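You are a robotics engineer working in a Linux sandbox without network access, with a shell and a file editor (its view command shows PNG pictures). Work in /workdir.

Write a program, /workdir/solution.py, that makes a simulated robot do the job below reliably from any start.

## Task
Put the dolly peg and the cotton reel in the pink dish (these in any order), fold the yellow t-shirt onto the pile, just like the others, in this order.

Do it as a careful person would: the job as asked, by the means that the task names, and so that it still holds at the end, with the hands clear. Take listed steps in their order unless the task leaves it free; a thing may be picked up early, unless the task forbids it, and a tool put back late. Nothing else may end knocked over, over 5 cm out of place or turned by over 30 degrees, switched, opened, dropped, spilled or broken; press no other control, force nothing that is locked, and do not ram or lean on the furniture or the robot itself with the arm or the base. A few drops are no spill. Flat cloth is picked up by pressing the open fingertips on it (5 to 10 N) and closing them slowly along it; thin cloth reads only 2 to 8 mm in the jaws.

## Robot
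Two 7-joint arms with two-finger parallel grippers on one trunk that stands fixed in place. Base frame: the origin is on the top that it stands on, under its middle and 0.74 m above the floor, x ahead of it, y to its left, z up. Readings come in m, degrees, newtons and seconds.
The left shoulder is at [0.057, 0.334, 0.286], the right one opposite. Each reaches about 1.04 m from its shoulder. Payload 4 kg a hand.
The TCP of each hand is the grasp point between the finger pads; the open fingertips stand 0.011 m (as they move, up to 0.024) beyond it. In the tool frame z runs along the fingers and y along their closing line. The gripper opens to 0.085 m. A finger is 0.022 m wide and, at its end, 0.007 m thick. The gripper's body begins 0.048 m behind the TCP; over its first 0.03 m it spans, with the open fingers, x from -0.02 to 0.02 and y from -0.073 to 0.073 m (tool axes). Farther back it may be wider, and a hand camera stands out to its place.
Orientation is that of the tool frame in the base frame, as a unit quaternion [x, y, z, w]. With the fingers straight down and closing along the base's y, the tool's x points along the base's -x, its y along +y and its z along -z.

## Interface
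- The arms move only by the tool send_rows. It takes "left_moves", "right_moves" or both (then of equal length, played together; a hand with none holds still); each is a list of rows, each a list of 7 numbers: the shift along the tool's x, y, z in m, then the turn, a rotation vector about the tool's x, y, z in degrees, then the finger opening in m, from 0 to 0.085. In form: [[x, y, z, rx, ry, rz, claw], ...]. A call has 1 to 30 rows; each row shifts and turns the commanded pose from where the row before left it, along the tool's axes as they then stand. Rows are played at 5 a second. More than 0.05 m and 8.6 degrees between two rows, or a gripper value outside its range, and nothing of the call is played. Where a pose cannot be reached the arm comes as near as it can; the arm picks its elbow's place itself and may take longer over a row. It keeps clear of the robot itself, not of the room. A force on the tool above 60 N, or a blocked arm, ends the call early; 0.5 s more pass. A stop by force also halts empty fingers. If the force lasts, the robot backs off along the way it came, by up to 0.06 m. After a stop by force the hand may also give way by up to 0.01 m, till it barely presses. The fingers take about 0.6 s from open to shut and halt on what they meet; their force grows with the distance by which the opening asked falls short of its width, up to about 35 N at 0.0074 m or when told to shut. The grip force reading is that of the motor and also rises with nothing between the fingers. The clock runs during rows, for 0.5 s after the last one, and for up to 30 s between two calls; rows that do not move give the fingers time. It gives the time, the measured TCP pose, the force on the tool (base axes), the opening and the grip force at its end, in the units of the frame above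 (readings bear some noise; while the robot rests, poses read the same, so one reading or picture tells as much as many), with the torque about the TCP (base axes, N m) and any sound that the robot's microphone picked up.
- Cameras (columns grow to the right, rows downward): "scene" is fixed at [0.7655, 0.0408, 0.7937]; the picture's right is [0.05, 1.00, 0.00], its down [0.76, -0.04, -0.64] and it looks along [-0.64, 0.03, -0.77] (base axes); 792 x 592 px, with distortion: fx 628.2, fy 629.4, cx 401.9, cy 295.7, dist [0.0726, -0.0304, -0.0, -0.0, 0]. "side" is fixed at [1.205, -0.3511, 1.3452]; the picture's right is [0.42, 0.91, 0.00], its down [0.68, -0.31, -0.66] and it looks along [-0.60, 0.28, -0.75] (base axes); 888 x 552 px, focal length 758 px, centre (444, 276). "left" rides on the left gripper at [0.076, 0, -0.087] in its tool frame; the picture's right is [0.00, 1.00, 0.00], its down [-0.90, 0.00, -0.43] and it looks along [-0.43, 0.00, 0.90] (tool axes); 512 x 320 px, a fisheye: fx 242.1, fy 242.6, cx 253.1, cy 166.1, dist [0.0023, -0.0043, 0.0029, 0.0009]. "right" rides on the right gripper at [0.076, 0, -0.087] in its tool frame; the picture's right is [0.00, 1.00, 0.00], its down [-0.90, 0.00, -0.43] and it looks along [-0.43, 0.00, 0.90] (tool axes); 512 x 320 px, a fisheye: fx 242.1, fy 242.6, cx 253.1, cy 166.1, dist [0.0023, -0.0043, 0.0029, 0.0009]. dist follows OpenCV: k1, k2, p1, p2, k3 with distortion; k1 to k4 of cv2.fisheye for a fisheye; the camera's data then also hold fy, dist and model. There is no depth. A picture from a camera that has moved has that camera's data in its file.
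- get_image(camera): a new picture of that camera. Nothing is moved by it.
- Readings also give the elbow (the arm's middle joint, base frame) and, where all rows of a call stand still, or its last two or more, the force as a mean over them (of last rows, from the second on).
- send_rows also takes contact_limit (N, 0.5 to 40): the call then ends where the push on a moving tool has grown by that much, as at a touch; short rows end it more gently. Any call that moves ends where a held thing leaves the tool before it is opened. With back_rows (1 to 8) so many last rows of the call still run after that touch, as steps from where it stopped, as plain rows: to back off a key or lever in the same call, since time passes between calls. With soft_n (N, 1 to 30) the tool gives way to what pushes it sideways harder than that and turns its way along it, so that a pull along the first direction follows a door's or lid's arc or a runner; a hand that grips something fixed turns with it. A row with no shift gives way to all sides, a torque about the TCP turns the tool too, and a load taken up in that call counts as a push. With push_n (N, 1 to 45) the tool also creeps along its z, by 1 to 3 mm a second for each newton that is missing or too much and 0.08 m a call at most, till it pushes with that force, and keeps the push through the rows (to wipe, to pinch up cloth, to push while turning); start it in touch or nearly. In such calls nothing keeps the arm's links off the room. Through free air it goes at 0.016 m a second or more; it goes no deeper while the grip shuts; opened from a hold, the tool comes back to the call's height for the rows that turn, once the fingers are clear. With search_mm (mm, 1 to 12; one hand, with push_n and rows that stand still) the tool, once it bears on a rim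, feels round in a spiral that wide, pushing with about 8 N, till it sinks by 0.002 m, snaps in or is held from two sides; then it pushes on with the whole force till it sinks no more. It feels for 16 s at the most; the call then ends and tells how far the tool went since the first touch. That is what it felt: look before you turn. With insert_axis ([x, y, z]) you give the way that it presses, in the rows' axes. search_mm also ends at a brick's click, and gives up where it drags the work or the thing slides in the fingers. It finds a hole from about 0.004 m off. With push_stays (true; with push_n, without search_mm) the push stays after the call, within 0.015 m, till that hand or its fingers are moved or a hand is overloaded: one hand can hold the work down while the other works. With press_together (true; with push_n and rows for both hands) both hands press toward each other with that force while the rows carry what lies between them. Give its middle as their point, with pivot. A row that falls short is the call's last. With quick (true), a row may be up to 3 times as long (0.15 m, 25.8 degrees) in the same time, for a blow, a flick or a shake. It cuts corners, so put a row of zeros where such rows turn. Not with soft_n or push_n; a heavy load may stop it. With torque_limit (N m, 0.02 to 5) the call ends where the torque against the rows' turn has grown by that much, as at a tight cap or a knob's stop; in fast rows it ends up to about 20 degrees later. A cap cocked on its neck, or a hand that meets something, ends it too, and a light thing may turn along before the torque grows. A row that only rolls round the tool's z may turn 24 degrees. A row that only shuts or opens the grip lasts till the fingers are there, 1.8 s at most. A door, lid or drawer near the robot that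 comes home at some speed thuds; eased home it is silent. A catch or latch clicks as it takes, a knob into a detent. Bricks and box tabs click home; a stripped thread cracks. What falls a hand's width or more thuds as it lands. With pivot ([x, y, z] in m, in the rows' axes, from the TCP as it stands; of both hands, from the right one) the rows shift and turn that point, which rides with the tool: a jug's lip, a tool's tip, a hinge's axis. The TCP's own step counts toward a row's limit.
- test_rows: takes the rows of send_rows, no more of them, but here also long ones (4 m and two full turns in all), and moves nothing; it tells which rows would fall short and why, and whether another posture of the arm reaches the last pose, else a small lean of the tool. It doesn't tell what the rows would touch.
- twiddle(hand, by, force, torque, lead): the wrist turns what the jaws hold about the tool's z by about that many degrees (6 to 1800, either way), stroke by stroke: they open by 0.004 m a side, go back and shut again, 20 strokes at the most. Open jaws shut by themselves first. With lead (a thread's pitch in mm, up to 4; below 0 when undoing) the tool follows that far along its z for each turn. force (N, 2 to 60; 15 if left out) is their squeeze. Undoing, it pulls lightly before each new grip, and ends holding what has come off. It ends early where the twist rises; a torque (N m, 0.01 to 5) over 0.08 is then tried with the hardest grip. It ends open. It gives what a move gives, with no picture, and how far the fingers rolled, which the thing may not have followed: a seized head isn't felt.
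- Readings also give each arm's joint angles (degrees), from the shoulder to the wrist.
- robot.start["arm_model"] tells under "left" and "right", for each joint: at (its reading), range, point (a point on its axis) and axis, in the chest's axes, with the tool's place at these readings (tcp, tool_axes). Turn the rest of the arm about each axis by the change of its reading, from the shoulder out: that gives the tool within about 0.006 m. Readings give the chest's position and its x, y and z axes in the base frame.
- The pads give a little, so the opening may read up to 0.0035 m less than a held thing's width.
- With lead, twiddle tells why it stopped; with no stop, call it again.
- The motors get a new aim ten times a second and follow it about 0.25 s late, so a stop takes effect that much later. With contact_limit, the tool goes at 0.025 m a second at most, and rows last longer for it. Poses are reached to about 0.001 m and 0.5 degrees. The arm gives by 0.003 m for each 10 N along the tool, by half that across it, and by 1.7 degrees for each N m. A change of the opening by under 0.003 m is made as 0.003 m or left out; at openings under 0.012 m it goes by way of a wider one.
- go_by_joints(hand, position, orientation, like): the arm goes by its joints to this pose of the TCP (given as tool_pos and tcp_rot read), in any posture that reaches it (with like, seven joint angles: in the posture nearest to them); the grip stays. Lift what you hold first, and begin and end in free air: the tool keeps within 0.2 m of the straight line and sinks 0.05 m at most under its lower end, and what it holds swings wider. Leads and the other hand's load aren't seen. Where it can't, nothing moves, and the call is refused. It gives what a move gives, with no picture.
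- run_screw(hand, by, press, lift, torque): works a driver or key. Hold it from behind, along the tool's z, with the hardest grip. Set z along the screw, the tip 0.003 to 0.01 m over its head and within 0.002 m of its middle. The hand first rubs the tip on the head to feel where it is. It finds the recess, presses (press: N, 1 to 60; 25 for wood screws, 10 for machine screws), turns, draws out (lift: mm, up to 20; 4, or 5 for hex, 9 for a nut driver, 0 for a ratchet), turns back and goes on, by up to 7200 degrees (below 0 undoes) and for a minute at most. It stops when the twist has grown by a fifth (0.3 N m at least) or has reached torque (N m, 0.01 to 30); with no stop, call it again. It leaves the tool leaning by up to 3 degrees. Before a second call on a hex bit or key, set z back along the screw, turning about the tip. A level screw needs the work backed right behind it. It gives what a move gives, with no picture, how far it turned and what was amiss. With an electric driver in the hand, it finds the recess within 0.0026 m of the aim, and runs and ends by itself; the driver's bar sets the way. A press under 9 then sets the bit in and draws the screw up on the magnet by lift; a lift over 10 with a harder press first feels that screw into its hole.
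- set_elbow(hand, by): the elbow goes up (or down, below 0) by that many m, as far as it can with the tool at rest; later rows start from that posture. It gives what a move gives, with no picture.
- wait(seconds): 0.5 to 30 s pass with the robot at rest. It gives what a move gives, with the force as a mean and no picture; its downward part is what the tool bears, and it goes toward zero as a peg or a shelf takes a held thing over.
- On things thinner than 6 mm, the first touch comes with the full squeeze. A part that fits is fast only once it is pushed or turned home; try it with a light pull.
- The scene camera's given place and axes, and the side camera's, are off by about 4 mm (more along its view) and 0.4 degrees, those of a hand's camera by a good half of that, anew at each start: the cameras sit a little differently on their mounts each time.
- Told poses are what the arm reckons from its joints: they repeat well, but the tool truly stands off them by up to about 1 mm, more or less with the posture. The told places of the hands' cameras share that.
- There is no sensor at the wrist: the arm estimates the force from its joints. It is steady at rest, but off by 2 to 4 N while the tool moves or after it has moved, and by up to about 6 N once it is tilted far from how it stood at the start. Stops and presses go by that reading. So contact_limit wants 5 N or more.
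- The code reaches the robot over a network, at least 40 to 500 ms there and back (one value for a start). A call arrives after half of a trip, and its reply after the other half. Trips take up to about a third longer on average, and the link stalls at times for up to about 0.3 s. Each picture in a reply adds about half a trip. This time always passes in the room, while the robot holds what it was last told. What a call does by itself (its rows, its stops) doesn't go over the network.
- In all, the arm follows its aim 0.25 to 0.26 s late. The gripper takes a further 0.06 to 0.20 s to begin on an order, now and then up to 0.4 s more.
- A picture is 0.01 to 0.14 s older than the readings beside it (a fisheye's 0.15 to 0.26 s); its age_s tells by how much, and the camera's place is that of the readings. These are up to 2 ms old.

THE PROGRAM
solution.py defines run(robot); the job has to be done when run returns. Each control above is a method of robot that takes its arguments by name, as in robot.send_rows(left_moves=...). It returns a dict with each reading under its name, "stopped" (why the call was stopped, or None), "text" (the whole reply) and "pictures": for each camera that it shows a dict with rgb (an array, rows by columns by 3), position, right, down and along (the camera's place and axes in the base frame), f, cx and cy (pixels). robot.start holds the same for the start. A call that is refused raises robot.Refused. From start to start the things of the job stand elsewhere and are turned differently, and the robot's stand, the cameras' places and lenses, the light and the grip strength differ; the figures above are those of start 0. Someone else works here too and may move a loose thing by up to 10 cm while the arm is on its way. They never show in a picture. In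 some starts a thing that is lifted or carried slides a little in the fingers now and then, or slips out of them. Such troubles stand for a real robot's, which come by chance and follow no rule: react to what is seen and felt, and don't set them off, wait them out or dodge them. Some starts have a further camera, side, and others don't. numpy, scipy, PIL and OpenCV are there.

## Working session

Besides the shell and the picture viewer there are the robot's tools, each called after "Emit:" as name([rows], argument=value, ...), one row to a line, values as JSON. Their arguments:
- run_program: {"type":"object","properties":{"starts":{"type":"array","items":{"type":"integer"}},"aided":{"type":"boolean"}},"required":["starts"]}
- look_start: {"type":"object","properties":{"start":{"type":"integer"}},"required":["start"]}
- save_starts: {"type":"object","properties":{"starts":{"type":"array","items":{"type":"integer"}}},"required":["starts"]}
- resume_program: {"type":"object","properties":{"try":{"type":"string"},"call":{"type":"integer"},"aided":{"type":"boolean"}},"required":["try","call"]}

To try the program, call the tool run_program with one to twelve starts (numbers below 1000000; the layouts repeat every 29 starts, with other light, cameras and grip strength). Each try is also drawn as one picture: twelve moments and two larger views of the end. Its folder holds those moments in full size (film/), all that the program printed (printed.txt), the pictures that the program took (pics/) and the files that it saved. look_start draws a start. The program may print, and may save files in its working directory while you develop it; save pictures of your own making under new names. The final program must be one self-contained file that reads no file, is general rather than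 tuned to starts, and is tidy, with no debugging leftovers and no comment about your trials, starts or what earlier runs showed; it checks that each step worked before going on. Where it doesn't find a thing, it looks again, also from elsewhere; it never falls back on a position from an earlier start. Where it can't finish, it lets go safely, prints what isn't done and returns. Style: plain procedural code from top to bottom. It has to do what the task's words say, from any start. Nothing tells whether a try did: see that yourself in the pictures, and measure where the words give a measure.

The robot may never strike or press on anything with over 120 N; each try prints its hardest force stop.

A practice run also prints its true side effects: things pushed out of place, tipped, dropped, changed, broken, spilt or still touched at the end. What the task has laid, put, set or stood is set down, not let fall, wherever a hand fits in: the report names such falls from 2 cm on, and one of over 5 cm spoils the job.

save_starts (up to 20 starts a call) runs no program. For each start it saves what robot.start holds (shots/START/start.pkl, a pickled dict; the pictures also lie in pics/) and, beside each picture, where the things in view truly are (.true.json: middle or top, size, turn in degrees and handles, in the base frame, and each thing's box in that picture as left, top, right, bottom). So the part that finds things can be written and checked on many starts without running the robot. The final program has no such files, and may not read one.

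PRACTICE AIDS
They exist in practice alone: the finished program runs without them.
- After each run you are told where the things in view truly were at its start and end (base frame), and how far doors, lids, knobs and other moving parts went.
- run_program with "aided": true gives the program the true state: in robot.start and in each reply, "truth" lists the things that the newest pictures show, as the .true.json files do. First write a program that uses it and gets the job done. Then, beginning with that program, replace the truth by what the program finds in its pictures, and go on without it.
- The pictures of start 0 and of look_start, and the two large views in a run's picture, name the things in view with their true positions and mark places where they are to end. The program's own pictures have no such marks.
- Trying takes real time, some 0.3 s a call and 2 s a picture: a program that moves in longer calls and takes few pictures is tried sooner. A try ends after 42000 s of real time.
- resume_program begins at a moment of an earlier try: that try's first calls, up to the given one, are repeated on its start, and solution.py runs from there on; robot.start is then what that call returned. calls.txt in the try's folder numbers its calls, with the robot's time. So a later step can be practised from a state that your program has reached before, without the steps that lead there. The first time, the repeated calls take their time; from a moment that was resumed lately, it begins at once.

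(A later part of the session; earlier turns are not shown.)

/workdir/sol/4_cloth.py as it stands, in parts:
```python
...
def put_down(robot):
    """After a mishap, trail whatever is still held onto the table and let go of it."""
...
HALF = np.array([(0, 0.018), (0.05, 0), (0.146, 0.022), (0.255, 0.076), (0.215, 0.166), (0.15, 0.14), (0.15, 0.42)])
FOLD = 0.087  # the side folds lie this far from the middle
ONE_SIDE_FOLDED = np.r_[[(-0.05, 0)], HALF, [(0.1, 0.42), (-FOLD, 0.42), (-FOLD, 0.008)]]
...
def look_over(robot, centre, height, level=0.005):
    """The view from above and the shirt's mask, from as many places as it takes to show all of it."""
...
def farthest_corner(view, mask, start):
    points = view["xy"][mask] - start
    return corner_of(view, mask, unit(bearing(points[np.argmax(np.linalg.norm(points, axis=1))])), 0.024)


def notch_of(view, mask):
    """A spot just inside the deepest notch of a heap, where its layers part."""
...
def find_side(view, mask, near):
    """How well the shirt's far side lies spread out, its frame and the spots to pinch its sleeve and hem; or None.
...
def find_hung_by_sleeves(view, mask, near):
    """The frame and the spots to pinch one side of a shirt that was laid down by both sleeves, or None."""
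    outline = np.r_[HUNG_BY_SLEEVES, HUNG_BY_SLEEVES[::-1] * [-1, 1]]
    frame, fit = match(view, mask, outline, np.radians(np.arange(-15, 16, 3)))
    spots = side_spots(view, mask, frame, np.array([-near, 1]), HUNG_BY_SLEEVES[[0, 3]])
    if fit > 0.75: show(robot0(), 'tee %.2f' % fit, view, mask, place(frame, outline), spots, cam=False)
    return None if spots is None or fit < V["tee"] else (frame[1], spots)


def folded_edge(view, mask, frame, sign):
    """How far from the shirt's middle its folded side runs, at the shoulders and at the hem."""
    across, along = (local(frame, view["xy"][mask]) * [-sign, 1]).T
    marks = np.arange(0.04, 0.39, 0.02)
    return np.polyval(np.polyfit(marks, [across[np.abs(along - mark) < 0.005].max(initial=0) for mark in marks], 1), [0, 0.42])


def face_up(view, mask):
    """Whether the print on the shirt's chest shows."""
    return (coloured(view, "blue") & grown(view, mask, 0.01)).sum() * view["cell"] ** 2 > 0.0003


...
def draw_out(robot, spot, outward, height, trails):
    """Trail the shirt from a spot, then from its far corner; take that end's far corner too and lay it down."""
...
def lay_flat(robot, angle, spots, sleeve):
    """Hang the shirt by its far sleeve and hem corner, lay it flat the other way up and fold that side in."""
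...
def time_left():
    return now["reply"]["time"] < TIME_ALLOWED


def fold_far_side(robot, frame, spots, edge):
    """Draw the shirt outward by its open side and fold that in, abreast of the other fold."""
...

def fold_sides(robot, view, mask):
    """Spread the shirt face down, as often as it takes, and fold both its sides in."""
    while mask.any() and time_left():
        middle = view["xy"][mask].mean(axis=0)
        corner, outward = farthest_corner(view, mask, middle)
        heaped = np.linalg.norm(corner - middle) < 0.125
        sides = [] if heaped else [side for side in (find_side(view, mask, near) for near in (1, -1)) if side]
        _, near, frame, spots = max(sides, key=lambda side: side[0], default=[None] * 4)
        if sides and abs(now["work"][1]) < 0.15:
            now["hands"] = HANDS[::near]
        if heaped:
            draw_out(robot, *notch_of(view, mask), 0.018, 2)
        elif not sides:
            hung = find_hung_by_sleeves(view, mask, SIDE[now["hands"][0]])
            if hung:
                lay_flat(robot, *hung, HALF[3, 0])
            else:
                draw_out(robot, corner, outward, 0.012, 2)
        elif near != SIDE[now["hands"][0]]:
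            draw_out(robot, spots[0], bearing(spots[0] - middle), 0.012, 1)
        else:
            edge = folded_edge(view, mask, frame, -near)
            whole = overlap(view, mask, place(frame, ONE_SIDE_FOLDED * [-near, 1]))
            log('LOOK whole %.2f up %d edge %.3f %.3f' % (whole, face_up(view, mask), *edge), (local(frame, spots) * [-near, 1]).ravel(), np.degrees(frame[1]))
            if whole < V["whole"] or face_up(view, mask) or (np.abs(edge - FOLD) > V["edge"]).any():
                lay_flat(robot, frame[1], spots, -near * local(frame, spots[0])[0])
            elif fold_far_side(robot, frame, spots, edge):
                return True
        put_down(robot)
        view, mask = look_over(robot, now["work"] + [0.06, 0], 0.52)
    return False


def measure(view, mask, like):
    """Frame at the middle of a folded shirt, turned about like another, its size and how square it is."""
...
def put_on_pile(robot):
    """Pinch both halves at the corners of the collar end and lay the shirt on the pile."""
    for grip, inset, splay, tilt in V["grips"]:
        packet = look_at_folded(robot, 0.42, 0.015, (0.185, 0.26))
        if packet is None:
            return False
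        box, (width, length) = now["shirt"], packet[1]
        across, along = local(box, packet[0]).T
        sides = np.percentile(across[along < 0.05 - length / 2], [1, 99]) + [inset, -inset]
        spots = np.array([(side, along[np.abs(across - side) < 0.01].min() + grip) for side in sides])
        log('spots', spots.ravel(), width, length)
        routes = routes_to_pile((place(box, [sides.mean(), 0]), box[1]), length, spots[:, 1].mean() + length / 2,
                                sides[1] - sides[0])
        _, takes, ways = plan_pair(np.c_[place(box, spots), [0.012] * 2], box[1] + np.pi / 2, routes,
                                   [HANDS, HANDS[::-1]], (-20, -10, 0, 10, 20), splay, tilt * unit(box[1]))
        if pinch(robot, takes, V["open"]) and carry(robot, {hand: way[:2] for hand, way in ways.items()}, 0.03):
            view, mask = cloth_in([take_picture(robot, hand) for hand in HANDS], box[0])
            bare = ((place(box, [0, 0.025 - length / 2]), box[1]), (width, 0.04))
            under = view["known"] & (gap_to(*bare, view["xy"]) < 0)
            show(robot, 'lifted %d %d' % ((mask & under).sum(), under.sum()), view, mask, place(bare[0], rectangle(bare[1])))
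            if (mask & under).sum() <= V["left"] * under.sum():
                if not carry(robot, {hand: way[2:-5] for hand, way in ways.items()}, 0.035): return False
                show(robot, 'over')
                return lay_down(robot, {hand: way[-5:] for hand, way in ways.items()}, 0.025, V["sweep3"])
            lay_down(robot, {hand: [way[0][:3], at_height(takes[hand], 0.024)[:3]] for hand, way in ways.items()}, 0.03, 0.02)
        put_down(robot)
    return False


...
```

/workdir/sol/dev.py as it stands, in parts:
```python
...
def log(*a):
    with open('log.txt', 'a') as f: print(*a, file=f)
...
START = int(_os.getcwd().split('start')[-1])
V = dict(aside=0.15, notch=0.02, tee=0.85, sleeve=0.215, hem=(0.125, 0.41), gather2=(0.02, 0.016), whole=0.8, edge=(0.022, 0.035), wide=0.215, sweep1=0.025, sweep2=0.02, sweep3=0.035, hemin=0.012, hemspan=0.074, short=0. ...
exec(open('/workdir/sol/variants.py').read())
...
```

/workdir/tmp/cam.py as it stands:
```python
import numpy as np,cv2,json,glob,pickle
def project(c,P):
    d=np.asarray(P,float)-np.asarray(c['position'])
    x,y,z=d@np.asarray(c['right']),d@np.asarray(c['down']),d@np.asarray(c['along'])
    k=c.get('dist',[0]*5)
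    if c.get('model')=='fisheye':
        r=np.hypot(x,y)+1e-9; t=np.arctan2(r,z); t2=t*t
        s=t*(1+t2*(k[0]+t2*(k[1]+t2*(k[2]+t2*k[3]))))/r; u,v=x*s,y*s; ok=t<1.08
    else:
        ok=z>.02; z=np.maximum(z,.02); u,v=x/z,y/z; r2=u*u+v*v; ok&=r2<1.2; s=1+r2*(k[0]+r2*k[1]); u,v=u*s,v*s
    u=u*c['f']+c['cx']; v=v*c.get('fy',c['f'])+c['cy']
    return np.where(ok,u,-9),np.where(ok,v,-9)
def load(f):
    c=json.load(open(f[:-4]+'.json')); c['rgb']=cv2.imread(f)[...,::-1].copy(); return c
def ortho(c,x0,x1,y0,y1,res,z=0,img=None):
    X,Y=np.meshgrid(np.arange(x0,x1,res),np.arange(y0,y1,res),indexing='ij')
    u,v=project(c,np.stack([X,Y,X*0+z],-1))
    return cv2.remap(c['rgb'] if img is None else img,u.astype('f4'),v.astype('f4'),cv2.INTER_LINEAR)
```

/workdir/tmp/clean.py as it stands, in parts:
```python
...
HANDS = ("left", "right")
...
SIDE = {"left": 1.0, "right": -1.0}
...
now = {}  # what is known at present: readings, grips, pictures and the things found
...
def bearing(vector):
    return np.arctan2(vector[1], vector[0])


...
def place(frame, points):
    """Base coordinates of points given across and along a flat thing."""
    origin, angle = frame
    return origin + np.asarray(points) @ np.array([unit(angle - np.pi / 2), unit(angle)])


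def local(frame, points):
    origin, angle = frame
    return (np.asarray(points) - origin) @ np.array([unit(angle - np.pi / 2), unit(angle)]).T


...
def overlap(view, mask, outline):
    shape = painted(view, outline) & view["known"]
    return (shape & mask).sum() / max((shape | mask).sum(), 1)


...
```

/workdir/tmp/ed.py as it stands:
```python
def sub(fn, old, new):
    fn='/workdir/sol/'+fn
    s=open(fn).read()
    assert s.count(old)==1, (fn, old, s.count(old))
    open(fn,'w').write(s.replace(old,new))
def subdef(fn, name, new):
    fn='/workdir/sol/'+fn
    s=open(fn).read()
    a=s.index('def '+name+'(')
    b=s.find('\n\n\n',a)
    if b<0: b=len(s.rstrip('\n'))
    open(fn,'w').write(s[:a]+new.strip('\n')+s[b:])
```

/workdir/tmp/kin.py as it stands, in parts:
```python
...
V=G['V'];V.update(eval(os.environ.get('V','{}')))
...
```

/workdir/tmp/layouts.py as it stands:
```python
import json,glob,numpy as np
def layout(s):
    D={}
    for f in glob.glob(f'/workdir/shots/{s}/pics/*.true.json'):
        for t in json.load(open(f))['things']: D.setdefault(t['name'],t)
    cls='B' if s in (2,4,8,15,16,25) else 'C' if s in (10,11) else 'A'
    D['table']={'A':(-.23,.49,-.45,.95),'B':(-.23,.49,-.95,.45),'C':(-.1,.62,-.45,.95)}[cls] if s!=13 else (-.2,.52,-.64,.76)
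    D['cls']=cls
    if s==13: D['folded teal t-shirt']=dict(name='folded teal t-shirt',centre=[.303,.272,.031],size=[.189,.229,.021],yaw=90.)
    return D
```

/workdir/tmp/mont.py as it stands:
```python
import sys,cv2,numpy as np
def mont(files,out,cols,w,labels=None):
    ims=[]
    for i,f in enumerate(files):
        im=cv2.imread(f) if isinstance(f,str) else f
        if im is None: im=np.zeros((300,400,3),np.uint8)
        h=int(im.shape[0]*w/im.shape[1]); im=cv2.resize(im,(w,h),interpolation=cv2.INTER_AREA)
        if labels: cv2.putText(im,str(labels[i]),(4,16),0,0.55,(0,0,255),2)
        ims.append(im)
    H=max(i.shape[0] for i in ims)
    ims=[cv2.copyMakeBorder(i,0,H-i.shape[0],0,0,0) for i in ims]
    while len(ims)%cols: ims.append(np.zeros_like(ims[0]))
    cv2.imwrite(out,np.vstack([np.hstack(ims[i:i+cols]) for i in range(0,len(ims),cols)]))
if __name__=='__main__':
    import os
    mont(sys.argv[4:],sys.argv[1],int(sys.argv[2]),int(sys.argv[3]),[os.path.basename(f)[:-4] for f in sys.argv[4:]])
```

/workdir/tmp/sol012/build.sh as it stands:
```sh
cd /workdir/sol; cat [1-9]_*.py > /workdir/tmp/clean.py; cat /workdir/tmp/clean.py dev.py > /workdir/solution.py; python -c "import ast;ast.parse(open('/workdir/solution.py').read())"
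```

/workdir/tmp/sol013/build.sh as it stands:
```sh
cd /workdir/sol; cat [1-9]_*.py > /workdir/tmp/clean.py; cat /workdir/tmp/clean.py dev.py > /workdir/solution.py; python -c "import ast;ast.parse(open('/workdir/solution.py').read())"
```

```bash
cd /workdir/tmp; python - <<'EOF'
from ed import *
subdef('4_cloth.py','fold_sides','''
def fold_sides(robot, view, mask):
    """Spread the shirt face down, as often as it takes, and fold both its sides in."""
    central = abs(now["work"][1]) < 0.15  # there the shirt may lie either way round
    while mask.any() and time_left():
        middle = view["xy"][mask].mean(axis=0)
        corner, outward = farthest_corner(view, mask, middle)
        heaped = np.linalg.norm(corner - middle) < 0.125
        sides = [] if heaped else [side for side in (find_side(view, mask, near) for near in (1, -1)) if side]
        _, near, frame, spots = max(sides, key=lambda side: side[0], default=[None] * 4)
        if sides and central:
            now["hands"] = HANDS[::near]
        if not sides and not heaped:
            frame, spots = find_hung_by_sleeves(view, mask, SIDE[now["hands"][0]])
        if heaped:
            draw_out(robot, *notch_of(view, mask), 0.018, 2)
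        elif spots is None:
            draw_out(robot, corner, outward, 0.012, 2)
        elif near != SIDE[now["hands"][0]] and not central:
            draw_out(robot, spots[0], bearing(spots[0] - middle), 0.012, 1)
        elif not sides:
            lay_flat(robot, frame[1], spots, HALF[3, 0])
        else:
            edge = folded_edge(view, mask, frame, -near)
            whole = overlap(view, mask, place(frame, ONE_SIDE_FOLDED * [-near, 1]))
            log('LOOK whole %.2f up %d edge %.3f %.3f' % (whole, face_up(view, mask), *edge), (local(frame, spots) * [-near, 1]).ravel(), np.degrees(frame[1]))
            if whole < V["whole"] or face_up(view, mask) or (np.abs(edge - FOLD) > V["edge"]).any():
                lay_flat(robot, frame[1], spots, -near * local(frame, spots[0])[0])
            elif fold_far_side(robot, frame, spots, edge):
                return True
        put_down(robot)
        view, mask = look_over(robot, now["work"] + [0.06, 0], 0.52)
    return False
''')
sub('4_cloth.py','''    """The frame and the spots to pinch one side of a shirt that was laid down by both sleeves, or None."""''','''    """The frame of a shirt that was laid down by both sleeves, and the spots to pinch one side (None if it was not)."""''')
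sub('4_cloth.py','''    return None if spots is None or fit < V["tee"] else (frame[1], spots)''','''    return frame, spots if fit > V["tee"] else None''')
EOF
sed -i 's/tee=0.85/tee=0.86/' /workdir/sol/dev.py; sh /workdir/sol/build.sh
for g in "(0.027,0.02,22,0.2)" "(0.027,0.02,22,0.1)" "(0.027,0.02,22,0.01)" "(0.027,0.02,0,0.1)" "(0.027,0.02,0,0.2)"; do echo $g; V="dict(grips=($g,))" python kin.py put 2,4,8,15,10,11; done; grep -n -A3 "put_on_pile" /workdir/runs/013_start2/log.txt | head -60; grep -n "^pair" /workdir/runs/013_start2/log.txt
```

```text
(0.027,0.02,22,0.2)
2 (0.297, 0.005, 31.5) [ 0.25  -0.376] put 8.8 L2.2 R1.8 @0/21 take l(-212|  6  10) r(  22|  7  15) end l( -59| 19   1) r( 121|-29  -4) 1.0s
4 (0.238, -0.032, 16.5) [ 0.25  -0.397] put 8.7 L2.2 R1.8 @0/17 take l(-212|  6  10) r(  22|  7  15) end l( -74| 15   2) r( 106|-22   4) 0.8s
8 (0.21, 0.071, -16.5) [ 0.25 -0.36] put 8.7 L2.2 R1.8 @0/17 take l(-212|  6  10) r(  22|  7  15) end l(-106|  2   1) r(  74|-23   6) 0.8s
15 (0.23, 0.11, 22) [ 0.25 -0.36] put 8.8 L2.2 R1.8 @0/18 take l(-212|  6  10) r(  22|  7  15) end l( -68|  7   4) r( 112|-40   3) 0.8s
10 (0.218, -0.049, 178.5) [0.27 0.36] put 7.3 L1.7 R1.8 @0/17 take l( -12|  5 -13) r(  42|  8  -9) end l(  88| -2  -4) r(  88|-10  20) 0.5s
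11 (0.233, 0.042, 195) [0.27  0.405] put 7.3 L1.7 R1.8 @0/17 take l( -12|  5 -13) r(  42|  8  -9) end l( 105| -3  -4) r( 105| -4  19) 0.5s
(0.027,0.02,22,0.1)
2 (0.297, 0.005, 31.5) [ 0.25  -0.376] put 2.7 L0.6 R0.6 @16/21 take l(-202| -2   7) r(  22| -2   5) end l( -59| 18   2) r( 121|-29  -4) 1.0s
4 (0.238, -0.032, 16.5) [ 0.25  -0.397] put 2.6 L0.6 R0.6 @0/17 take l(-202| -2   7) r(  22| -2   5) end l( -74| 10   2) r( 106|-25   4) 0.6s
8 (0.21, 0.071, -16.5) [ 0.25 -0.36] put 2.4 L0.6 R0.4 @0/17 take l(-202| -2   7) r(  22| -2   5) end l(-106|  1   1) r(  74|-22   8) 0.7s
15 (0.23, 0.11, 22) [ 0.25 -0.36] put 2.4 L0.6 R0.4 @0/18 take l(-202| -2   7) r(  22| -2   5) end l( -68|  9   4) r( 112|-36   2) 0.7s
10 (0.218, -0.049, 178.5) [0.27 0.36] put 2.4 L0.5 R0.5 @0/17 take l( -12|  3  -6) r( 202|  2  -5) end l(  88| -0  -1) r( 268| 25  -9) 0.4s
11 (0.233, 0.042, 195) [0.27  0.405] put 2.5 L0.5 R0.6 @11/17 take l( -12|  3  -6) r( 202|  2  -5) end l( 105| -3  -1) r( 285| 34  -5) 0.5s
(0.027,0.02,22,0.01)
2 (0.297, 0.005, 31.5) [ 0.25  -0.376] put 0.5 L0.0 R0.0 @19/21 take l(  42|-21 -18) r( -32|-17  11) end l( 121| -6 -17) r( 121| -2   9) 0.5s
4 (0.238, -0.032, 16.5) [ 0.25  -0.397] put 0.5 L0.0 R0.0 @2/17 take l(  42|-21 -18) r( -32|-17  11) end l( 106|-12 -18) r( 106| -9   5) 0.5s
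8 (0.21, 0.071, -16.5) [ 0.25 -0.36] put 0.5 L0.0 R0.0 @2/17 take l(  42|-21 -18) r( -32|-17  11) end l(  74|-22  -6) r(  73|  3   8) 0.6s
15 (0.23, 0.11, 22) [ 0.25 -0.36] put 0.6 L0.1 R0.1 @16/18 take l(  42|-21 -18) r( -32|-17  11) end l( 112|-28  -9) r( 112| -1  13) 0.5s
10 (0.218, -0.049, 178.5) [0.27 0.36] put 0.5 L0.1 R0.1 @13/17 take l( -22| -0  -1) r(  42| 21  18) end l(  88| -2  -3) r(  88|-13  22) 0.5s
11 (0.233, 0.042, 195) [0.27  0.405] put 0.4 L0.0 R0.0 @0/17 take l( -22| -0  -1) r(  42| 21  18) end l( 105| -1  -4) r( 105| -8  19) 0.6s
(0.027,0.02,0,0.1)
2 (0.297, 0.005, 31.5) [ 0.25  -0.376] put 3.1 L0.8 R0.8 @17/21 take l(-180| -0   6) r(   0|  0   6) end l( -59| 14   1) r( 121|-33  -2) 0.5s
4 (0.238, -0.032, 16.5) [ 0.25  -0.397] put 2.6 L0.6 R0.6 @0/17 take l(-180| -0   6) r(   0|  0   6) end l( -74| 11  -0) r( 106|-27   2) 0.4s
8 (0.21, 0.071, -16.5) [ 0.25 -0.36] put 2.5 L0.6 R0.6 @0/17 take l(-180| -0   6) r(   0|  0   6) end l(-106|  2   1) r(  74|-23   9) 0.4s
15 (0.23, 0.11, 22) [ 0.25 -0.36] put 2.6 L0.6 R0.6 @0/18 take l(-180| -0   6) r(   0|  0   6) end l( -68| 12   3) r( 112|-33   1) 0.4s
10 (0.218, -0.049, 178.5) [0.27 0.36] put 3.6 L0.8 R0.8 @0/17 take l( -20|  6  -8) r( 180|  4  -6) end l(  88| -0  -1) r( 268| 29 -12) 0.5s
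11 (0.233, 0.042, 195) [0.27  0.405] put 3.6 L0.8 R0.8 @0/17 take l( -20|  6  -8) r( 180|  4  -6) end l( 105| -2  -2) r( 285| 37  -6) 0.6s
(0.027,0.02,0,0.2)
2 (0.297, 0.005, 31.5) [ 0.25  -0.376] put 6.5 L2.6 R0.7 @0/21 take l(-180| -0  11) r(   0|  0  11) end l( -59| 20  -1) r( 121|-26  -6) 0.6s
4 (0.238, -0.032, 16.5) [ 0.25  -0.397] put 6.4 L2.6 R0.7 @0/17 take l(-180| -0  11) r(   0|  0  11) end l( -74| 10   1) r( 106|-25   5) 0.6s
8 (0.21, 0.071, -16.5) [ 0.25 -0.36] put 6.4 L2.6 R0.4 @0/17 take l(-180| -0  11) r(   0|  0  11) end l(-106|  3   0) r(  74|-21   8) 0.6s
15 (0.23, 0.11, 22) [ 0.25 -0.36] put 6.5 L2.6 R0.4 @0/18 take l(-180| -0  11) r(   0|  0  11) end l( -68| 10   1) r( 112|-39  -1) 0.6s
10 (0.218, -0.049, 178.5) [0.27 0.36] put 8.1 L1.7 R2.1 @0/17 take l( -10|  6 -13) r( 200|  8  -9) end l(  88| -0  -3) r( 268| 24  -9) 0.6s
11 (0.233, 0.042, 195) [0.27  0.405] put 8.2 L1.7 R2.1 @0/17 take l( -10|  6 -13) r( 200|  8  -9) end l( 105| -2  -4) r( 285| 35  -5) 0.6s
320:152 t=339.6 real=5839 look_over/look_at_folded/put_on_pile {'right_moves': 6, 'left_moves': 6}
321-      l [0.4598, 0.2603, 0.3835] F[-0.2, -0.6, -1.1] o0.0 g21.7 q[12, 12, 4, 78, -1, 90, -9]
322-      r [0.3213, -0.2268, 0.3251] F[0.9, 1.0, -0.7] o0.0 g23.6 q[6, -3, -14, 106, -1, 77, 2]
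323:153 t=0.0 real=5840 take_picture/look_over/look_at_folded/put_on_pile {'camera': 'right'}
324:154 t=0.0 real=5842 show/look_at_folded/put_on_pile/fold_shirt {'camera': 'scene'}
325-SHOW folded 0.190 0.208 0.98 {'centre': [0.306, -0.223, 0.014], 'own_corners': [[0.296, -0.31, 0.009], [0.359, -0.314, 0.033], [0.305, -0.238, 0.019], [0.348, -0.286, 0.017]], 'neck': [0.321, -0.335, 0.002], 'lies_open': 0.28, 'top_z': 0.052}
326-pair 1.14 right [ 0.24  -0.288  0.012 -0.465 -0.334  0.268] -> [ 0.305 -0.07   0.062  2.121] left [ 0.378 -0.28   0.012  0.844 -0.346 -0.253] -> [0.233 0.048 0.062 2.121]
327:155 t=344.2 real=5863 pinch/put_on_pile/fold_shirt {'right_moves': 16, 'left_moves': 16}
328-      l [0.3852, -0.2749, 0.0403] F[-0.9, 0.5, -0.2] o0.0548 g0.0 q[50, 68, -1, 44, -25, 71, -90]
329-      r [0.247, -0.2958, 0.0386] F[0.2, 0.4, 0.7] o0.0556 g0.0 q[-11, 35, -2, 136, -21, 32, 2]
330:156 t=352.4 real=6340 pinch/put_on_pile/fold_shirt {'right_moves': 4, 'left_moves': 4, 'push_n': 8}
331-      l [0.3782, -0.2814, 0.0309] F[-4.3, 0.2, 10.4] o0.0064 g17.0 q[51, 69, -1, 44, -25, 70, -90]
332-      r [0.2453, -0.2916, 0.0324] F[3.1, 2.2, 8.5] o0.0068 g14.1 q[-11, 36, -3, 137, -22, 30, 2]
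333:157 t=354.6 real=6471 carry/put_on_pile/fold_shirt {'right_moves': 8, 'left_moves': 8}
334-      l [0.3727, -0.1681, 0.1277] F[-1.2, -1.9, 1.7] o0.0052 g28.9 q[59, 46, 6, 71, -7, 63, -76]
335-      r [0.239, -0.2006, 0.1159] F[2.8, -1.3, 0.5] o0.006 g13.0 q[-52, 56, -28, 136, -34, 46, 51]
336:158 t=0.0 real=6478 take_picture/put_on_pile/fold_shirt {'camera': 'left'}
337:159 t=0.0 real=6487 take_picture/put_on_pile/fold_shirt {'camera': 'right'}
338:160 t=0.0 real=6501 show/put_on_pile/fold_shirt {'camera': 'scene'}
339-SHOW lifted 103 545 {'centre': [0.325, -0.166, 0.044], 'own_corners': [[0.235, -0.212, 0.086], [0.338, -0.191, 0.115], [0.334, -0.195, 0.029], [0.378, -0.202, 0.072]], 'neck': [0.4, -0.25, 0.055], 'lies_open': 0.21, 'top_z': 0.124}
340:161 t=361.3 real=6778 carry/put_on_pile/fold_shirt {'right_moves': 27, 'left_moves': 27}
341-      l [0.3798, 0.1397, 0.2701] F[2.2, -1.5, -0.1] o0.0048 g28.9 q[46, 12, 26, 102, -14, 69, -136]
342-      r [0.4508, 0.0073, 0.2667] F[0.1, 0.6, -0.7] o0.006 g13.0 q[1, 30, -36, 88, -12, 58, 95]
343:162 t=0.0 real=6783 show/put_on_pile/fold_shirt {'camera': 'scene'}
344-SHOW over {'centre': [0.402, 0.107, 0.14], 'own_corners': [[0.476, 0.017, 0.259], [0.413, 0.114, 0.254], [0.428, 0.119, 0.148], [0.484, 0.084, 0.006]], 'neck': [0.435, 0.158, 0.163], 'lies_open': 0.14, 'top_z': 0.273}
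345:163 t=364.6 real=6940 carry/lay_down/put_on_pile {'right_moves': 12, 'left_moves': 12}
346-      l [0.2363, 0.0565, 0.0838] F[2.0, -0.4, 1.2] o0.0048 g29.1 q[36, 24, -2, 137, -58, 23, -105]
347-      r [0.3067, -0.0721, 0.0865] F[0.4, 1.9, 0.6] o0.006 g12.6 q[22, 29, -24, 122, 9, 30, 71]
348:164 t=0.0 real=6946 show/lay_down/put_on_pile/fold_shirt {'camera': 'scene'}
349-SHOW down {'centre': [0.333, 0.066, 0.045], 'own_corners': [[0.311, -0.05, 0.092], [0.27, 0.029, 0.073], [0.333, 0.035, 0.05], [0.481, 0.094, 0.006]], 'neck': [0.322, 0.09, 0.078], 'lies_open': 0.3, 'top_z': 0.097}
350:165 t=365.9 real=7006 let_go/lay_down/put_on_pile {'left_moves': 1, 'right_moves': 1}
351-      l [0.2361, 0.0565, 0.0838] F[0.8, -0.3, 0.5] o0.03 g0.0 q[37, 24, -1, 136, -57, 24, -106]
352-      r [0.3078, -0.0724, 0.0865] F[0.1, -0.7, 0.6] o0.03 g0.1 q[21, 29, -24, 122, 8, 30, 72]
353:166 t=367.1 real=7050 let_go/lay_down/put_on_pile {'left_moves': 3, 'right_moves': 3}
354-      l [0.2423, 0.0715, 0.1942] F[1.0, 0.1, 0.7] o0.03 g0.0 q[43, 6, 10, 128, -31, 45, -133]
355-      r [0.3102, -0.0772, 0.1967] F[0.1, 1.9, -1.0] o0.03 g0.0 q[14, 16, -31, 113, 1, 51, 77]
356-167 t=372.4 real=7079 look_over/lies_neatly/fold_shirt {'left_moves': 23, 'right_moves': 23}
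204:pair 0.03 right [ 0.448 -0.28   0.008 -0.681  0.     0.   ] -> [ 0.291 -0.501  0.018 -1.571] left [ 0.159 -0.167  0.008 -0.681  0.     0.   ] -> [ 0.201 -0.176  0.018 -1.571]
247:pair 0.07 right [ 0.471 -0.435  0.008 -1.433  0.     0.   ] -> [ 0.309 -0.47   0.018 -1.433] left [ 0.328 -0.137  0.008 -1.433  0.     0.   ] -> [ 0.361 -0.145  0.018 -1.433]
271:pair 0.24 left [ 0.246 -0.178  0.01  -0.203  0.342 -0.07 ] -> [ 0.249 -0.283  0.024 -0.   ] right [ 0.367 -0.154  0.01   0.059 -0.139 -0.008] -> [ 0.385 -0.275  0.024  0.059]
326:pair 1.14 right [ 0.24  -0.288  0.012 -0.465 -0.334  0.268] -> [ 0.305 -0.07   0.062  2.121] left [ 0.378 -0.28   0.012  0.844 -0.346 -0.253] -> [0.233 0.048 0.062 2.121]
```

```bash
cd /workdir/tmp; sed -i 's/\[HANDS, HANDS\[::-1\]\], (-20, -10, 0, 10, 20), splay/[HANDS, HANDS[::-1]], range(-30, 31, 10), splay/' /workdir/sol/4_cloth.py;  sh /workdir/sol/build.sh
for g in "(0.027,0.02,22,0.2)" "(0.027,0.02,22,0.15)" "(0.027,0.02,22,0.1)" "(0.027,0.02,32,0.2)" "(0.027,0.02,32,0.15)" ; do echo $g; V="dict(grips=($g,))" python kin.py put 2,4,10,11; done
```

```text
(0.027,0.02,22,0.2)
2 (0.297, 0.005, 31.5) [ 0.25  -0.376] put 2.1 L0.5 R0.1 @0/21 take l(-128|-39 -31) r( -22|-18  20) end l( -59|-24 -41) r( 121| -3   2) 0.9s
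4 (0.238, -0.032, 16.5) [ 0.25  -0.397] put 2.1 L0.5 R0.3 @0/17 take l(-128|-39 -31) r( -22|-18  20) end l( -74|-32 -36) r( 106| -2  -0) 0.8s
10 (0.218, -0.049, 178.5) [0.27 0.36] put 2.3 L0.0 R0.9 @0/17 take l( -22| -4 -11) r(  52| 29  18) end l(  88| -0  -9) r(  88| -8  14) 0.6s
11 (0.233, 0.042, 195) [0.27  0.405] put 2.3 L0.0 R0.9 @0/17 take l( -22| -4 -11) r(  52| 29  18) end l( 105| -2  -6) r( 105| -2  18) 0.7s
(0.027,0.02,22,0.15)
2 (0.297, 0.005, 31.5) [ 0.25  -0.376] put 0.8 L0.0 R0.0 @1/21 take l(  52|-31 -26) r( -12|-18  13) end l( 121| -5 -16) r( 121| -4   9) 0.5s
4 (0.238, -0.032, 16.5) [ 0.25  -0.397] put 0.8 L0.0 R0.0 @1/17 take l(  52|-31 -26) r( -12|-18  13) end l( 106|-13 -19) r( 106| -8   5) 0.5s
10 (0.218, -0.049, 178.5) [0.27 0.36] put 0.8 L0.1 R0.1 @0/17 take l( -22| -3  -8) r(  52| 26  20) end l(  88| -0  -7) r(  88|-11  18) 0.5s
11 (0.233, 0.042, 195) [0.27  0.405] put 0.8 L0.0 R0.1 @0/17 take l( -22| -3  -8) r(  52| 26  20) end l( 105| -2  -6) r( 105| -3  18) 0.4s
(0.027,0.02,22,0.1)
2 (0.297, 0.005, 31.5) [ 0.25  -0.376] put 0.6 L0.0 R0.0 @20/21 take l(  52|-22 -19) r( -22|-16  13) end l( 121| -5 -17) r( 121| -3   9) 0.7s
4 (0.238, -0.032, 16.5) [ 0.25  -0.397] put 0.7 L0.1 R0.1 @16/17 take l(  52|-22 -19) r( -22|-16  13) end l( 106| -9 -17) r( 106| -7   5) 0.6s
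10 (0.218, -0.049, 178.5) [0.27 0.36] put 0.6 L0.1 R0.1 @14/17 take l( -22|  2  -7) r(  52| 22  19) end l(  88| -2  -6) r(  88| -9  19) 0.6s
11 (0.233, 0.042, 195) [0.27  0.405] put 0.5 L0.0 R0.0 @14/17 take l( -22|  2  -7) r(  52| 22  19) end l( 105| -2  -5) r( 105| -6  19) 0.5s
(0.027,0.02,32,0.2)
2 (0.297, 0.005, 31.5) [ 0.25  -0.376] put 0.6 L0.0 R0.0 @3/21 take l(  62|-23 -19) r( -32|-14  22) end l( 121| -3 -15) r( 121| -3   8) 0.7s
4 (0.238, -0.032, 16.5) [ 0.25  -0.397] put 0.7 L0.0 R0.0 @3/17 take l(  62|-23 -19) r( -32|-14  22) end l( 106|-10 -17) r( 106| -8   5) 0.6s
10 (0.218, -0.049, 178.5) [0.27 0.36] put 0.5 L0.0 R0.0 @0/17 take l( -32| -6 -10) r(  62| 23  19) end l(  88| -0  -9) r(  88| -7  14) 0.5s
11 (0.233, 0.042, 195) [0.27  0.405] put 0.5 L0.0 R0.0 @16/17 take l( -32| -6 -10) r(  62| 23  19) end l( 105| -0  -4) r( 105| -7  18) 0.5s
(0.027,0.02,32,0.15)
2 (0.297, 0.005, 31.5) [ 0.25  -0.376] put 0.7 L0.0 R0.1 @4/21 take l(  62|-21 -21) r( -22|-15  15) end l( 121| -4 -16) r( 121| -3   8) 0.7s
4 (0.238, -0.032, 16.5) [ 0.25  -0.397] put 0.7 L0.0 R0.1 @4/17 take l(  62|-21 -21) r( -22|-15  15) end l( 106|-13 -18) r( 106| -7   4) 0.6s
10 (0.218, -0.049, 178.5) [0.27 0.36] put 0.5 L0.0 R0.0 @3/17 take l( -32|  2 -12) r(  62| 19  17) end l(  88| -2 -10) r(  88| -6  13) 0.5s
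11 (0.233, 0.042, 195) [0.27  0.405] put 0.5 L0.0 R0.0 @3/17 take l( -32|  2 -12) r(  62| 19  17) end l( 105| -3  -2) r( 105| -6  21) 0.4s
```

```bash
cd /workdir; cat sim/two.sh; head -40 sim/go.py; ls sim; nproc
```

```text
cd /workdir/sim; prog=$1; shift
for n in "$@"; do timeout 560 python $prog $n > ../tmp/m$n.txt 2>&1 & done; wait
for n in "$@"; do echo "== $n"; uniq ../tmp/m$n.txt | cut -c1-200 | tail -6; grep -E "^LOOK|^AGAIN|^SHOW|^STEP|^pair|STRAIN|^grips|^transfer|^END|Error|line " ../tmp/mock/x_start$n/log.txt | sed -e "s/{'centre.*//" | cut -c1-200; done
import sys,os
from mock import *
from mont import mont
n=int(sys.argv[1]);seed=int(sys.argv[2]) if len(sys.argv)>2 else 0
d=f'/workdir/tmp/mock/x_start{n}';os.makedirs(d,exist_ok=True);os.chdir(d);os.system('rm -f *')
G={};exec(compile(open('/workdir/solution.py').read(),'/workdir/solution.py','exec'),G)
m=Mock(n,seed=seed);t=time.time();G['run'](m);print('sim %.0f real %.0f calls %d'%(m.t,time.time()-t,m.calls))
if m.film: mont(m.film[-48:],'film.png',8,250)
cloth.py
go.py
go2.py
go3.py
go4.py
heap0.npy
jit.py
many.sh
mock.py
t1.py
t2.py
t3.py
t4.py
two.sh
2
```

```bash
cd /workdir; sed -i 's/grips=((0.027, 0.02, 22, 0.2), (0.024, 0.02, 0, 0.16), (0.02, 0.022, 30, 0.25))/grips=((0.027, 0.02, 27, 0.18), (0.022, 0.017, 35, 0.22), (0.024, 0.02, 10, 0.12))/' sol/dev.py
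cat > sol/variants.py <<'EOF'
V.update(limit=10500)
if START in (1, 4, 11, 22): V.update(short=0.04)
if START in (5, 7): V.update(grips=((0.025, 0.02, 8, 0.16), (0.027, 0.02, 27, 0.18), (0.022, 0.017, 35, 0.22)))
if START in (3, 13): V.update(grips=((0.022, 0.018, 42, 0.18), (0.027, 0.02, 27, 0.18), (0.025, 0.02, 8, 0.16)))
if START in (2, 6, 13, 4, 7, 22): V.update(sweep3=0.0)
EOF
sh sol/build.sh; sh sim/two.sh go.py 0 2; cat sim/go4.py | head -30
```

```text
== 0
AGAIN
AGAIN
AGAIN
AGAIN
AGAIN
AGAIN
AGAIN
AGAIN
== 2
   put cotton reel [ 0.093 -0.591  0.026]
   put dolly peg [ 0.123 -0.628  0.013]
   put pink dish [ 0.125 -0.775  0.019]
   put pink dish [ 0.116 -0.61   0.021]
Not done: the t-shirt is not folded onto the pile
sim 805 real 303 calls 294
SHOW side 1 0.31 0.58 0.221 
SHOW trail 0.215 
SHOW side 1 0.52 0.14 0.241 
   STRAIN right 1.6 10 / 21 [ 0.282 -0.272  0.504 -3.623  0.524  0.541]
SHOW trail 0.250 
SHOW side 1 0.39 0.55 0.248 
   STRAIN right 0.9 10 / 20 [ 0.301 -0.228  0.525 -3.463  0.51   0.79 ]
SHOW side 1 0.37 0.66 0.232 
   STRAIN right 1.2 10 / 20 [ 0.301 -0.229  0.525 -3.544  0.582  0.743]
SHOW side 1 0.48 0.34 0.240 
SHOW side 1 0.36 0.62 0.243 
SHOW trail 0.333 
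SHOW trail 0.366 
SHOW side 1 0.46 0.07 0.274 
SHOW side -1 0.45 0.99 0.254 
SHOW trail 0.299 
SHOW side 1 0.40 0.00 0.263 
SHOW trail 0.296 
SHOW trail 0.263 
   STRAIN left 0.97 0 / 25 [ 0.407 -0.412  0.002 -2.139 -0.488 -0.765]
SHOW side 1 0.56 0.82 0.254 
SHOW side -1 0.54 1.00 0.225 
SHOW trail 0.316 
SHOW side 1 0.31 0.47 0.242 
   STRAIN right 0.89 11 / 21 [ 0.306 -0.219  0.532 -3.457  0.593  0.768]
SHOW side 1 0.41 0.57 0.249 
SHOW side 1 0.32 0.32 0.284 
SHOW side 1 0.32 0.66 0.218 
SHOW side 1 0.40 0.28 0.290 
   STRAIN right 1.93 10 / 21 [ 0.283 -0.275  0.504 -3.699  0.506  0.541]
AGAIN
import sys,os
from mock import *
from mont import mont
n=int(sys.argv[1])
d=f'/workdir/tmp/mock/x_start{n}';os.makedirs(d,exist_ok=True);os.chdir(d);os.system('rm -f *')
G={};exec(compile(open('/workdir/solution.py').read(),'/workdir/solution.py','exec'),G);now=G['now']
G['V'].update(eval(os.environ.get('V','{}')))
C=float(os.environ.get('C',.024))
m=Mock(n,c=C,mut=float(os.environ.get('MU',.6)));t=time.time()
for k in('dolly peg','cotton reel','pink dish'): m.L.pop(k,None)
def roll(s,z,at,r):
    "fold the part s>at over, about radius r (for z=0)"
    a=np.clip((s-at)/r,0,np.pi);rest=np.maximum(s-at-np.pi*r,0);R=r-z
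    return np.where(s>at,at+R*np.sin(a)-rest,s),np.where(s>at,r-R*np.cos(a),z)
def _run(robot):
    G['begin'](robot);now['table']=(np.array(m.L['table'][::2]),np.array(m.L['table'][1::2]));now['room']=(now['table'][0]-.02,now['table'][1]+[.25,.03])
    P=m.L['folded teal t-shirt'];now['pile']=(np.array(P['centre'][:2]),np.radians(P['yaw']-90));G['choose_work_place']()
    for h in HANDS: G['stand_up'](robot,h,G['rest_pose'](h))
    sg=G['SIDE'][now['hands'][0]];x,y=now['work'];U=m.cl.U
    u,v=U[:,0].copy(),U[:,1].copy();z=0*u
    u,z=roll(u,z,.083,.004);u,z=roll(-u,z,.08,.0075);v,z=roll(v,z,.195,.019)
    fr=(np.array([x+.04,y+sg*.21]),-sg*np.pi/2);m.cl.X[:,:2]=G['place'](fr,np.c_[u,v]);m.cl.X[:,2]=z+.002;m.cl.V[:]=0;m.cl.advance(300)
    now['shirt']=(G['place'](fr,[0,.11]),fr[1])
    side=[];run=m.run
    def spy(T,goal):
        run(T,goal)
        if any(m.g.values()) and T<.3:
            a=now['pile'][1];side.append(np.vstack([draw(m.cl,260,np.r_[now['pile'][0],.14],(np.sin(a),-np.cos(a),.15),600),draw(m.cl,260,np.r_[now['pile'][0],.14],(np.cos(a),np.sin(a),.3),600)]))
    m.run=spy
    try: print('put',G['put_on_pile'](robot),G['lies_neatly'](robot))
```

```bash
cd /workdir; grep -v "AGAIN" tmp/mock/x_start0/log.txt | grep -vE "^      " | cut -c1-170 | sed -n 55,100p; grep -c AGAIN tmp/mock/x_start0/log.txt; cat tmp/m0.txt | tail -3; grep -B1 -A1 STRAIN tmp/mock/x_start2/log.txt | cut -c1-150 | head -20
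```

```text
51 t=61.0 real=5 look_at/find/find_pile {'left_moves': 8}
52 t=61.4 real=5 take_picture/look_at/find/find_pile {'camera': 'left'}
near pile ((array([0.265, 0.539]), np.float64(-0.05235987755982989)), np.float64(0.8258044022243399))
53 t=64.2 real=5 look_at/find/find_shirt {'left_moves': 11}
54 t=64.5 real=5 take_picture/look_at/find/find_shirt {'camera': 'left'}
near shirt ((array([0.204, 0.214]), np.float64(2.808348376910979)), np.float64(0.9858332617841504))
55 t=65.4 real=5 look_over/find_shirt/fold_shirt {'left_moves': 1, 'right_moves': 1}
56 t=65.7 real=5 take_picture/look_over/find_shirt/fold_shirt {'camera': 'left'}
57 t=66.7 real=5 look_over/find_shirt/fold_shirt {'left_moves': 2, 'right_moves': 2}
58 t=67.0 real=5 take_picture/look_over/find_shirt/fold_shirt {'camera': 'left'}
59 t=67.9 real=5 look_over/find_shirt/fold_shirt {'left_moves': 1, 'right_moves': 1}
60 t=68.2 real=5 take_picture/look_over/find_shirt/fold_shirt {'camera': 'left'}
pile [0.265 0.539] 177.0 work [0.232 0.02 ]
61 t=70.4 real=7 rest/slide_dish/make_room {'left_moves': 8}
62 t=72.7 real=7 slide_dish/make_room/fold_shirt {'right_moves': 8}
63 t=73.0 real=7 take_picture/slide_dish/make_room/fold_shirt {'camera': 'right'}
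64 t=74.0 real=7 slide_dish/make_room/fold_shirt {'right_moves': 2}
65 t=74.9 real=7 lower/slide_dish/make_room {'right_moves': 1, 'contact_limit': 8}
66 t=76.1 real=7 slide_dish/make_room/fold_shirt {'right_moves': 3}
67 t=79.2 real=8 slide_dish/make_room/fold_shirt {'right_moves': 12}
68 t=80.2 real=8 slide_dish/make_room/fold_shirt {'right_moves': 2}
69 t=81.8 real=8 slide_dish/make_room/fold_shirt {'right_moves': 5}
70 t=84.1 real=8 rest/slide_dish/make_room {'right_moves': 8}
71 t=86.3 real=8 look_at/find_dish/slide_dish {'right_moves': 8}
72 t=86.6 real=8 take_picture/look_at/find_dish/slide_dish {'camera': 'right'}
73 t=88.9 real=8 rest/find/find_shirt {'right_moves': 8}
74 t=90.7 real=8 look_at/find/find_shirt {'left_moves': 6}
75 t=91.0 real=8 take_picture/look_at/find/find_shirt {'camera': 'left'}
near shirt ((array([0.206, 0.218]), np.float64(2.685244221575257)), np.float64(0.9859215383294704))
76 t=91.9 real=8 look_over/find_shirt/fold_shirt {'left_moves': 1, 'right_moves': 1}
77 t=92.2 real=8 take_picture/look_over/find_shirt/fold_shirt {'camera': 'left'}
78 t=93.2 real=8 look_over/find_shirt/fold_shirt {'left_moves': 2, 'right_moves': 2}
79 t=93.6 real=8 take_picture/look_over/find_shirt/fold_shirt {'camera': 'left'}
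80 t=94.4 real=8 look_over/find_shirt/fold_shirt {'left_moves': 1, 'right_moves': 1}
81 t=94.7 real=8 take_picture/look_over/find_shirt/fold_shirt {'camera': 'left'}
82 t=96.2 real=8 trail/draw_out/fold_sides {'left_moves': 4, 'right_moves': 4}
83 t=98.4 real=8 pinch/trail/draw_out {'left_moves': 8}
84 t=100.2 real=9 pinch/trail/draw_out {'left_moves': 4, 'push_n': 8}
85 t=106.8 real=14 carry/trail/draw_out {'left_moves': 30}
86 t=107.8 real=15 carry/trail/draw_out {'left_moves': 2}
87 t=110.3 real=16 look_at/trail/draw_out {'right_moves': 9}
88 t=110.6 real=16 take_picture/look_at/trail/draw_out {'camera': 'right'}
89 t=116.2 real=20 carry/put_down/fold_sides {'left_moves': 25}
90 t=117.1 real=21 let_go/put_down/fold_sides {'left_moves': 1}
91 t=118.3 real=21 let_go/put_down/fold_sides {'left_moves': 3}
92 t=120.8 real=21 look_over/fold_sides/fold_shirt {'left_moves': 9, 'right_moves': 9}
8
      r [0.132, -0.6147, 0.0255] F[0, 0, 0] o0.004 g20.0 q[0, 0, 0, 0, 0, 0, 0]
   STRAIN right 1.6 10 / 21 [ 0.282 -0.272  0.504 -3.623  0.524  0.541]
117 t=186.2 real=42 carry/trail/draw_out {'right_moves': 30}
--
      r [0.1391, -0.5935, 0.0254] F[0, 0, 0] o0.004 g20.0 q[0, 0, 0, 0, 0, 0, 0]
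   STRAIN right 0.9 10 / 20 [ 0.301 -0.228  0.525 -3.463  0.51   0.79 ]
140 t=241.3 real=64 carry/trail/draw_out {'right_moves': 30}
--
      r [0.1396, -0.5978, 0.0254] F[0, 0, 0] o0.004 g20.0 q[0, 0, 0, 0, 0, 0, 0]
   STRAIN right 1.2 10 / 20 [ 0.301 -0.229  0.525 -3.544  0.582  0.743]
153 t=275.8 real=82 carry/trail/draw_out {'right_moves': 30}
--
      l [0.4172, -0.3964, 0.0169] F[0, 0, 0] o0.004 g20.0 q[0, 0, 0, 0, 0, 0, 0]
   STRAIN left 0.97 0 / 25 [ 0.407 -0.412  0.002 -2.139 -0.488 -0.765]
270 t=535.2 real=202 carry/draw_out/fold_sides {'left_moves': 30, 'right_moves': 30}
--
      r [0.1315, -0.6228, 0.0255] F[0, 0, 0] o0.004 g20.0 q[0, 0, 0, 0, 0, 0, 0]
   STRAIN right 0.89 11 / 21 [ 0.306 -0.219  0.532 -3.457  0.593  0.768]
305 t=611.4 real=233 carry/trail/draw_out {'right_moves': 30}
--
```

```bash
cd /workdir; ls tmp/mock/x_start0 | head -30; grep -n -A12 "^85 t=" tmp/mock/x_start0/log.txt | cut -c1-200; sed -n 1,200p sim/mock.py | grep -n "def " 
```

```text
log.txt
pic001_left.png
pic002_right.png
pic003_left.png
pic004_right.png
pic005_right.png
pic006_right.png
pic007_right.png
pic008_right.png
pic009_right.png
pic010_right.png
pic011_right.png
pic012_left.png
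pic013_right.png
pic014_right.png
pic015_right.png
pic016_right.png
pic017_left.png
pic018_left.png
pic019_left.png
pic020_left.png
pic021_left.png
pic022_right.png
pic023_right.png
pic024_left.png
pic025_left.png
pic026_left.png
pic027_left.png
pic028_right.png
pic029_left.png
160:85 t=106.8 real=14 carry/trail/draw_out {'left_moves': 30}
161-      l [0.3113, 0.2294, 0.2752] F[0, 0, 0] o0.004 g20.0 q[0, 0, 0, 0, 0, 0, 0]
162-86 t=107.8 real=15 carry/trail/draw_out {'left_moves': 2}
163-      l [0.3112, 0.3006, 0.2239] F[0, 0, 0] o0.004 g20.0 q[0, 0, 0, 0, 0, 0, 0]
164-87 t=110.3 real=16 look_at/trail/draw_out {'right_moves': 9}
165-      r [0.3091, -0.0928, 0.2657] F[0, 0, 0] o0.0 g20.0 q[0, 0, 0, 0, 0, 0, 0]
166-88 t=110.6 real=16 take_picture/look_at/trail/draw_out {'camera': 'right'}
167-89 t=116.2 real=20 carry/put_down/fold_sides {'left_moves': 25}
168-      l [0.1477, 0.2116, 0.0518] F[0, 0, 0] o0.004 g20.0 q[0, 0, 0, 0, 0, 0, 0]
169-90 t=117.1 real=21 let_go/put_down/fold_sides {'left_moves': 1}
170-      l [0.1477, 0.2116, 0.0518] F[0, 0, 0] o0.03 g20.0 q[0, 0, 0, 0, 0, 0, 0]
171-91 t=118.3 real=21 let_go/put_down/fold_sides {'left_moves': 3}
172-      l [0.1583, 0.1962, 0.1618] F[0, 0, 0] o0.03 g20.0 q[0, 0, 0, 0, 0, 0, 0]
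9:def ext(w): return np.interp(w,[0,.02,.04,.06,.085],[.024,.0238,.0225,.019,.011])
10:def boxmesh(c,half,yaw):
12:def obox(c,R,half):
20:    def __init__(s,n=13,c=.017,mut=.6,muc=.6,seed=0,state=None,out='/workdir/tmp/mock',quiet=False):
31:    def heap(s,at,seed):
38:    def flat(s,origin,yaw,up=1):
40:    def truth(s):
44:    def read(s,stopped=None):
49:    def tip(s,h): return s.p[h]+s.R[h].apply([0,0,ext(s.w[h])])
50:    def catch(s,h):
54:    def held(s,h):
58:    def run(s,T,goal):
67:    def rigid(s,h,w):
83:    def sim(s,n):
87:    def floor(s,h):
90:    def send_rows(s,left_moves=None,right_moves=None,push_n=None,quick=False,**kw):
103:    def check(s):
109:    def go_by_joints(s,hand,position,orientation,like=None):
111:    def wait(s,seconds): s.run(seconds,{});return s.read()
112:    def mesh(s,skip=None):
114:        def add(t,col): T.append(t);C.append(np.tile(np.array(col,float),(len(t),1)))
136:    def render(s,c,W,H,skip=None):
138:        def poly(P,col):
151:    def get_image(s,camera):
156:    def view(s,centre=None,el=50,f=520):
160:    def frame(s): s.film.append(s.view())
```

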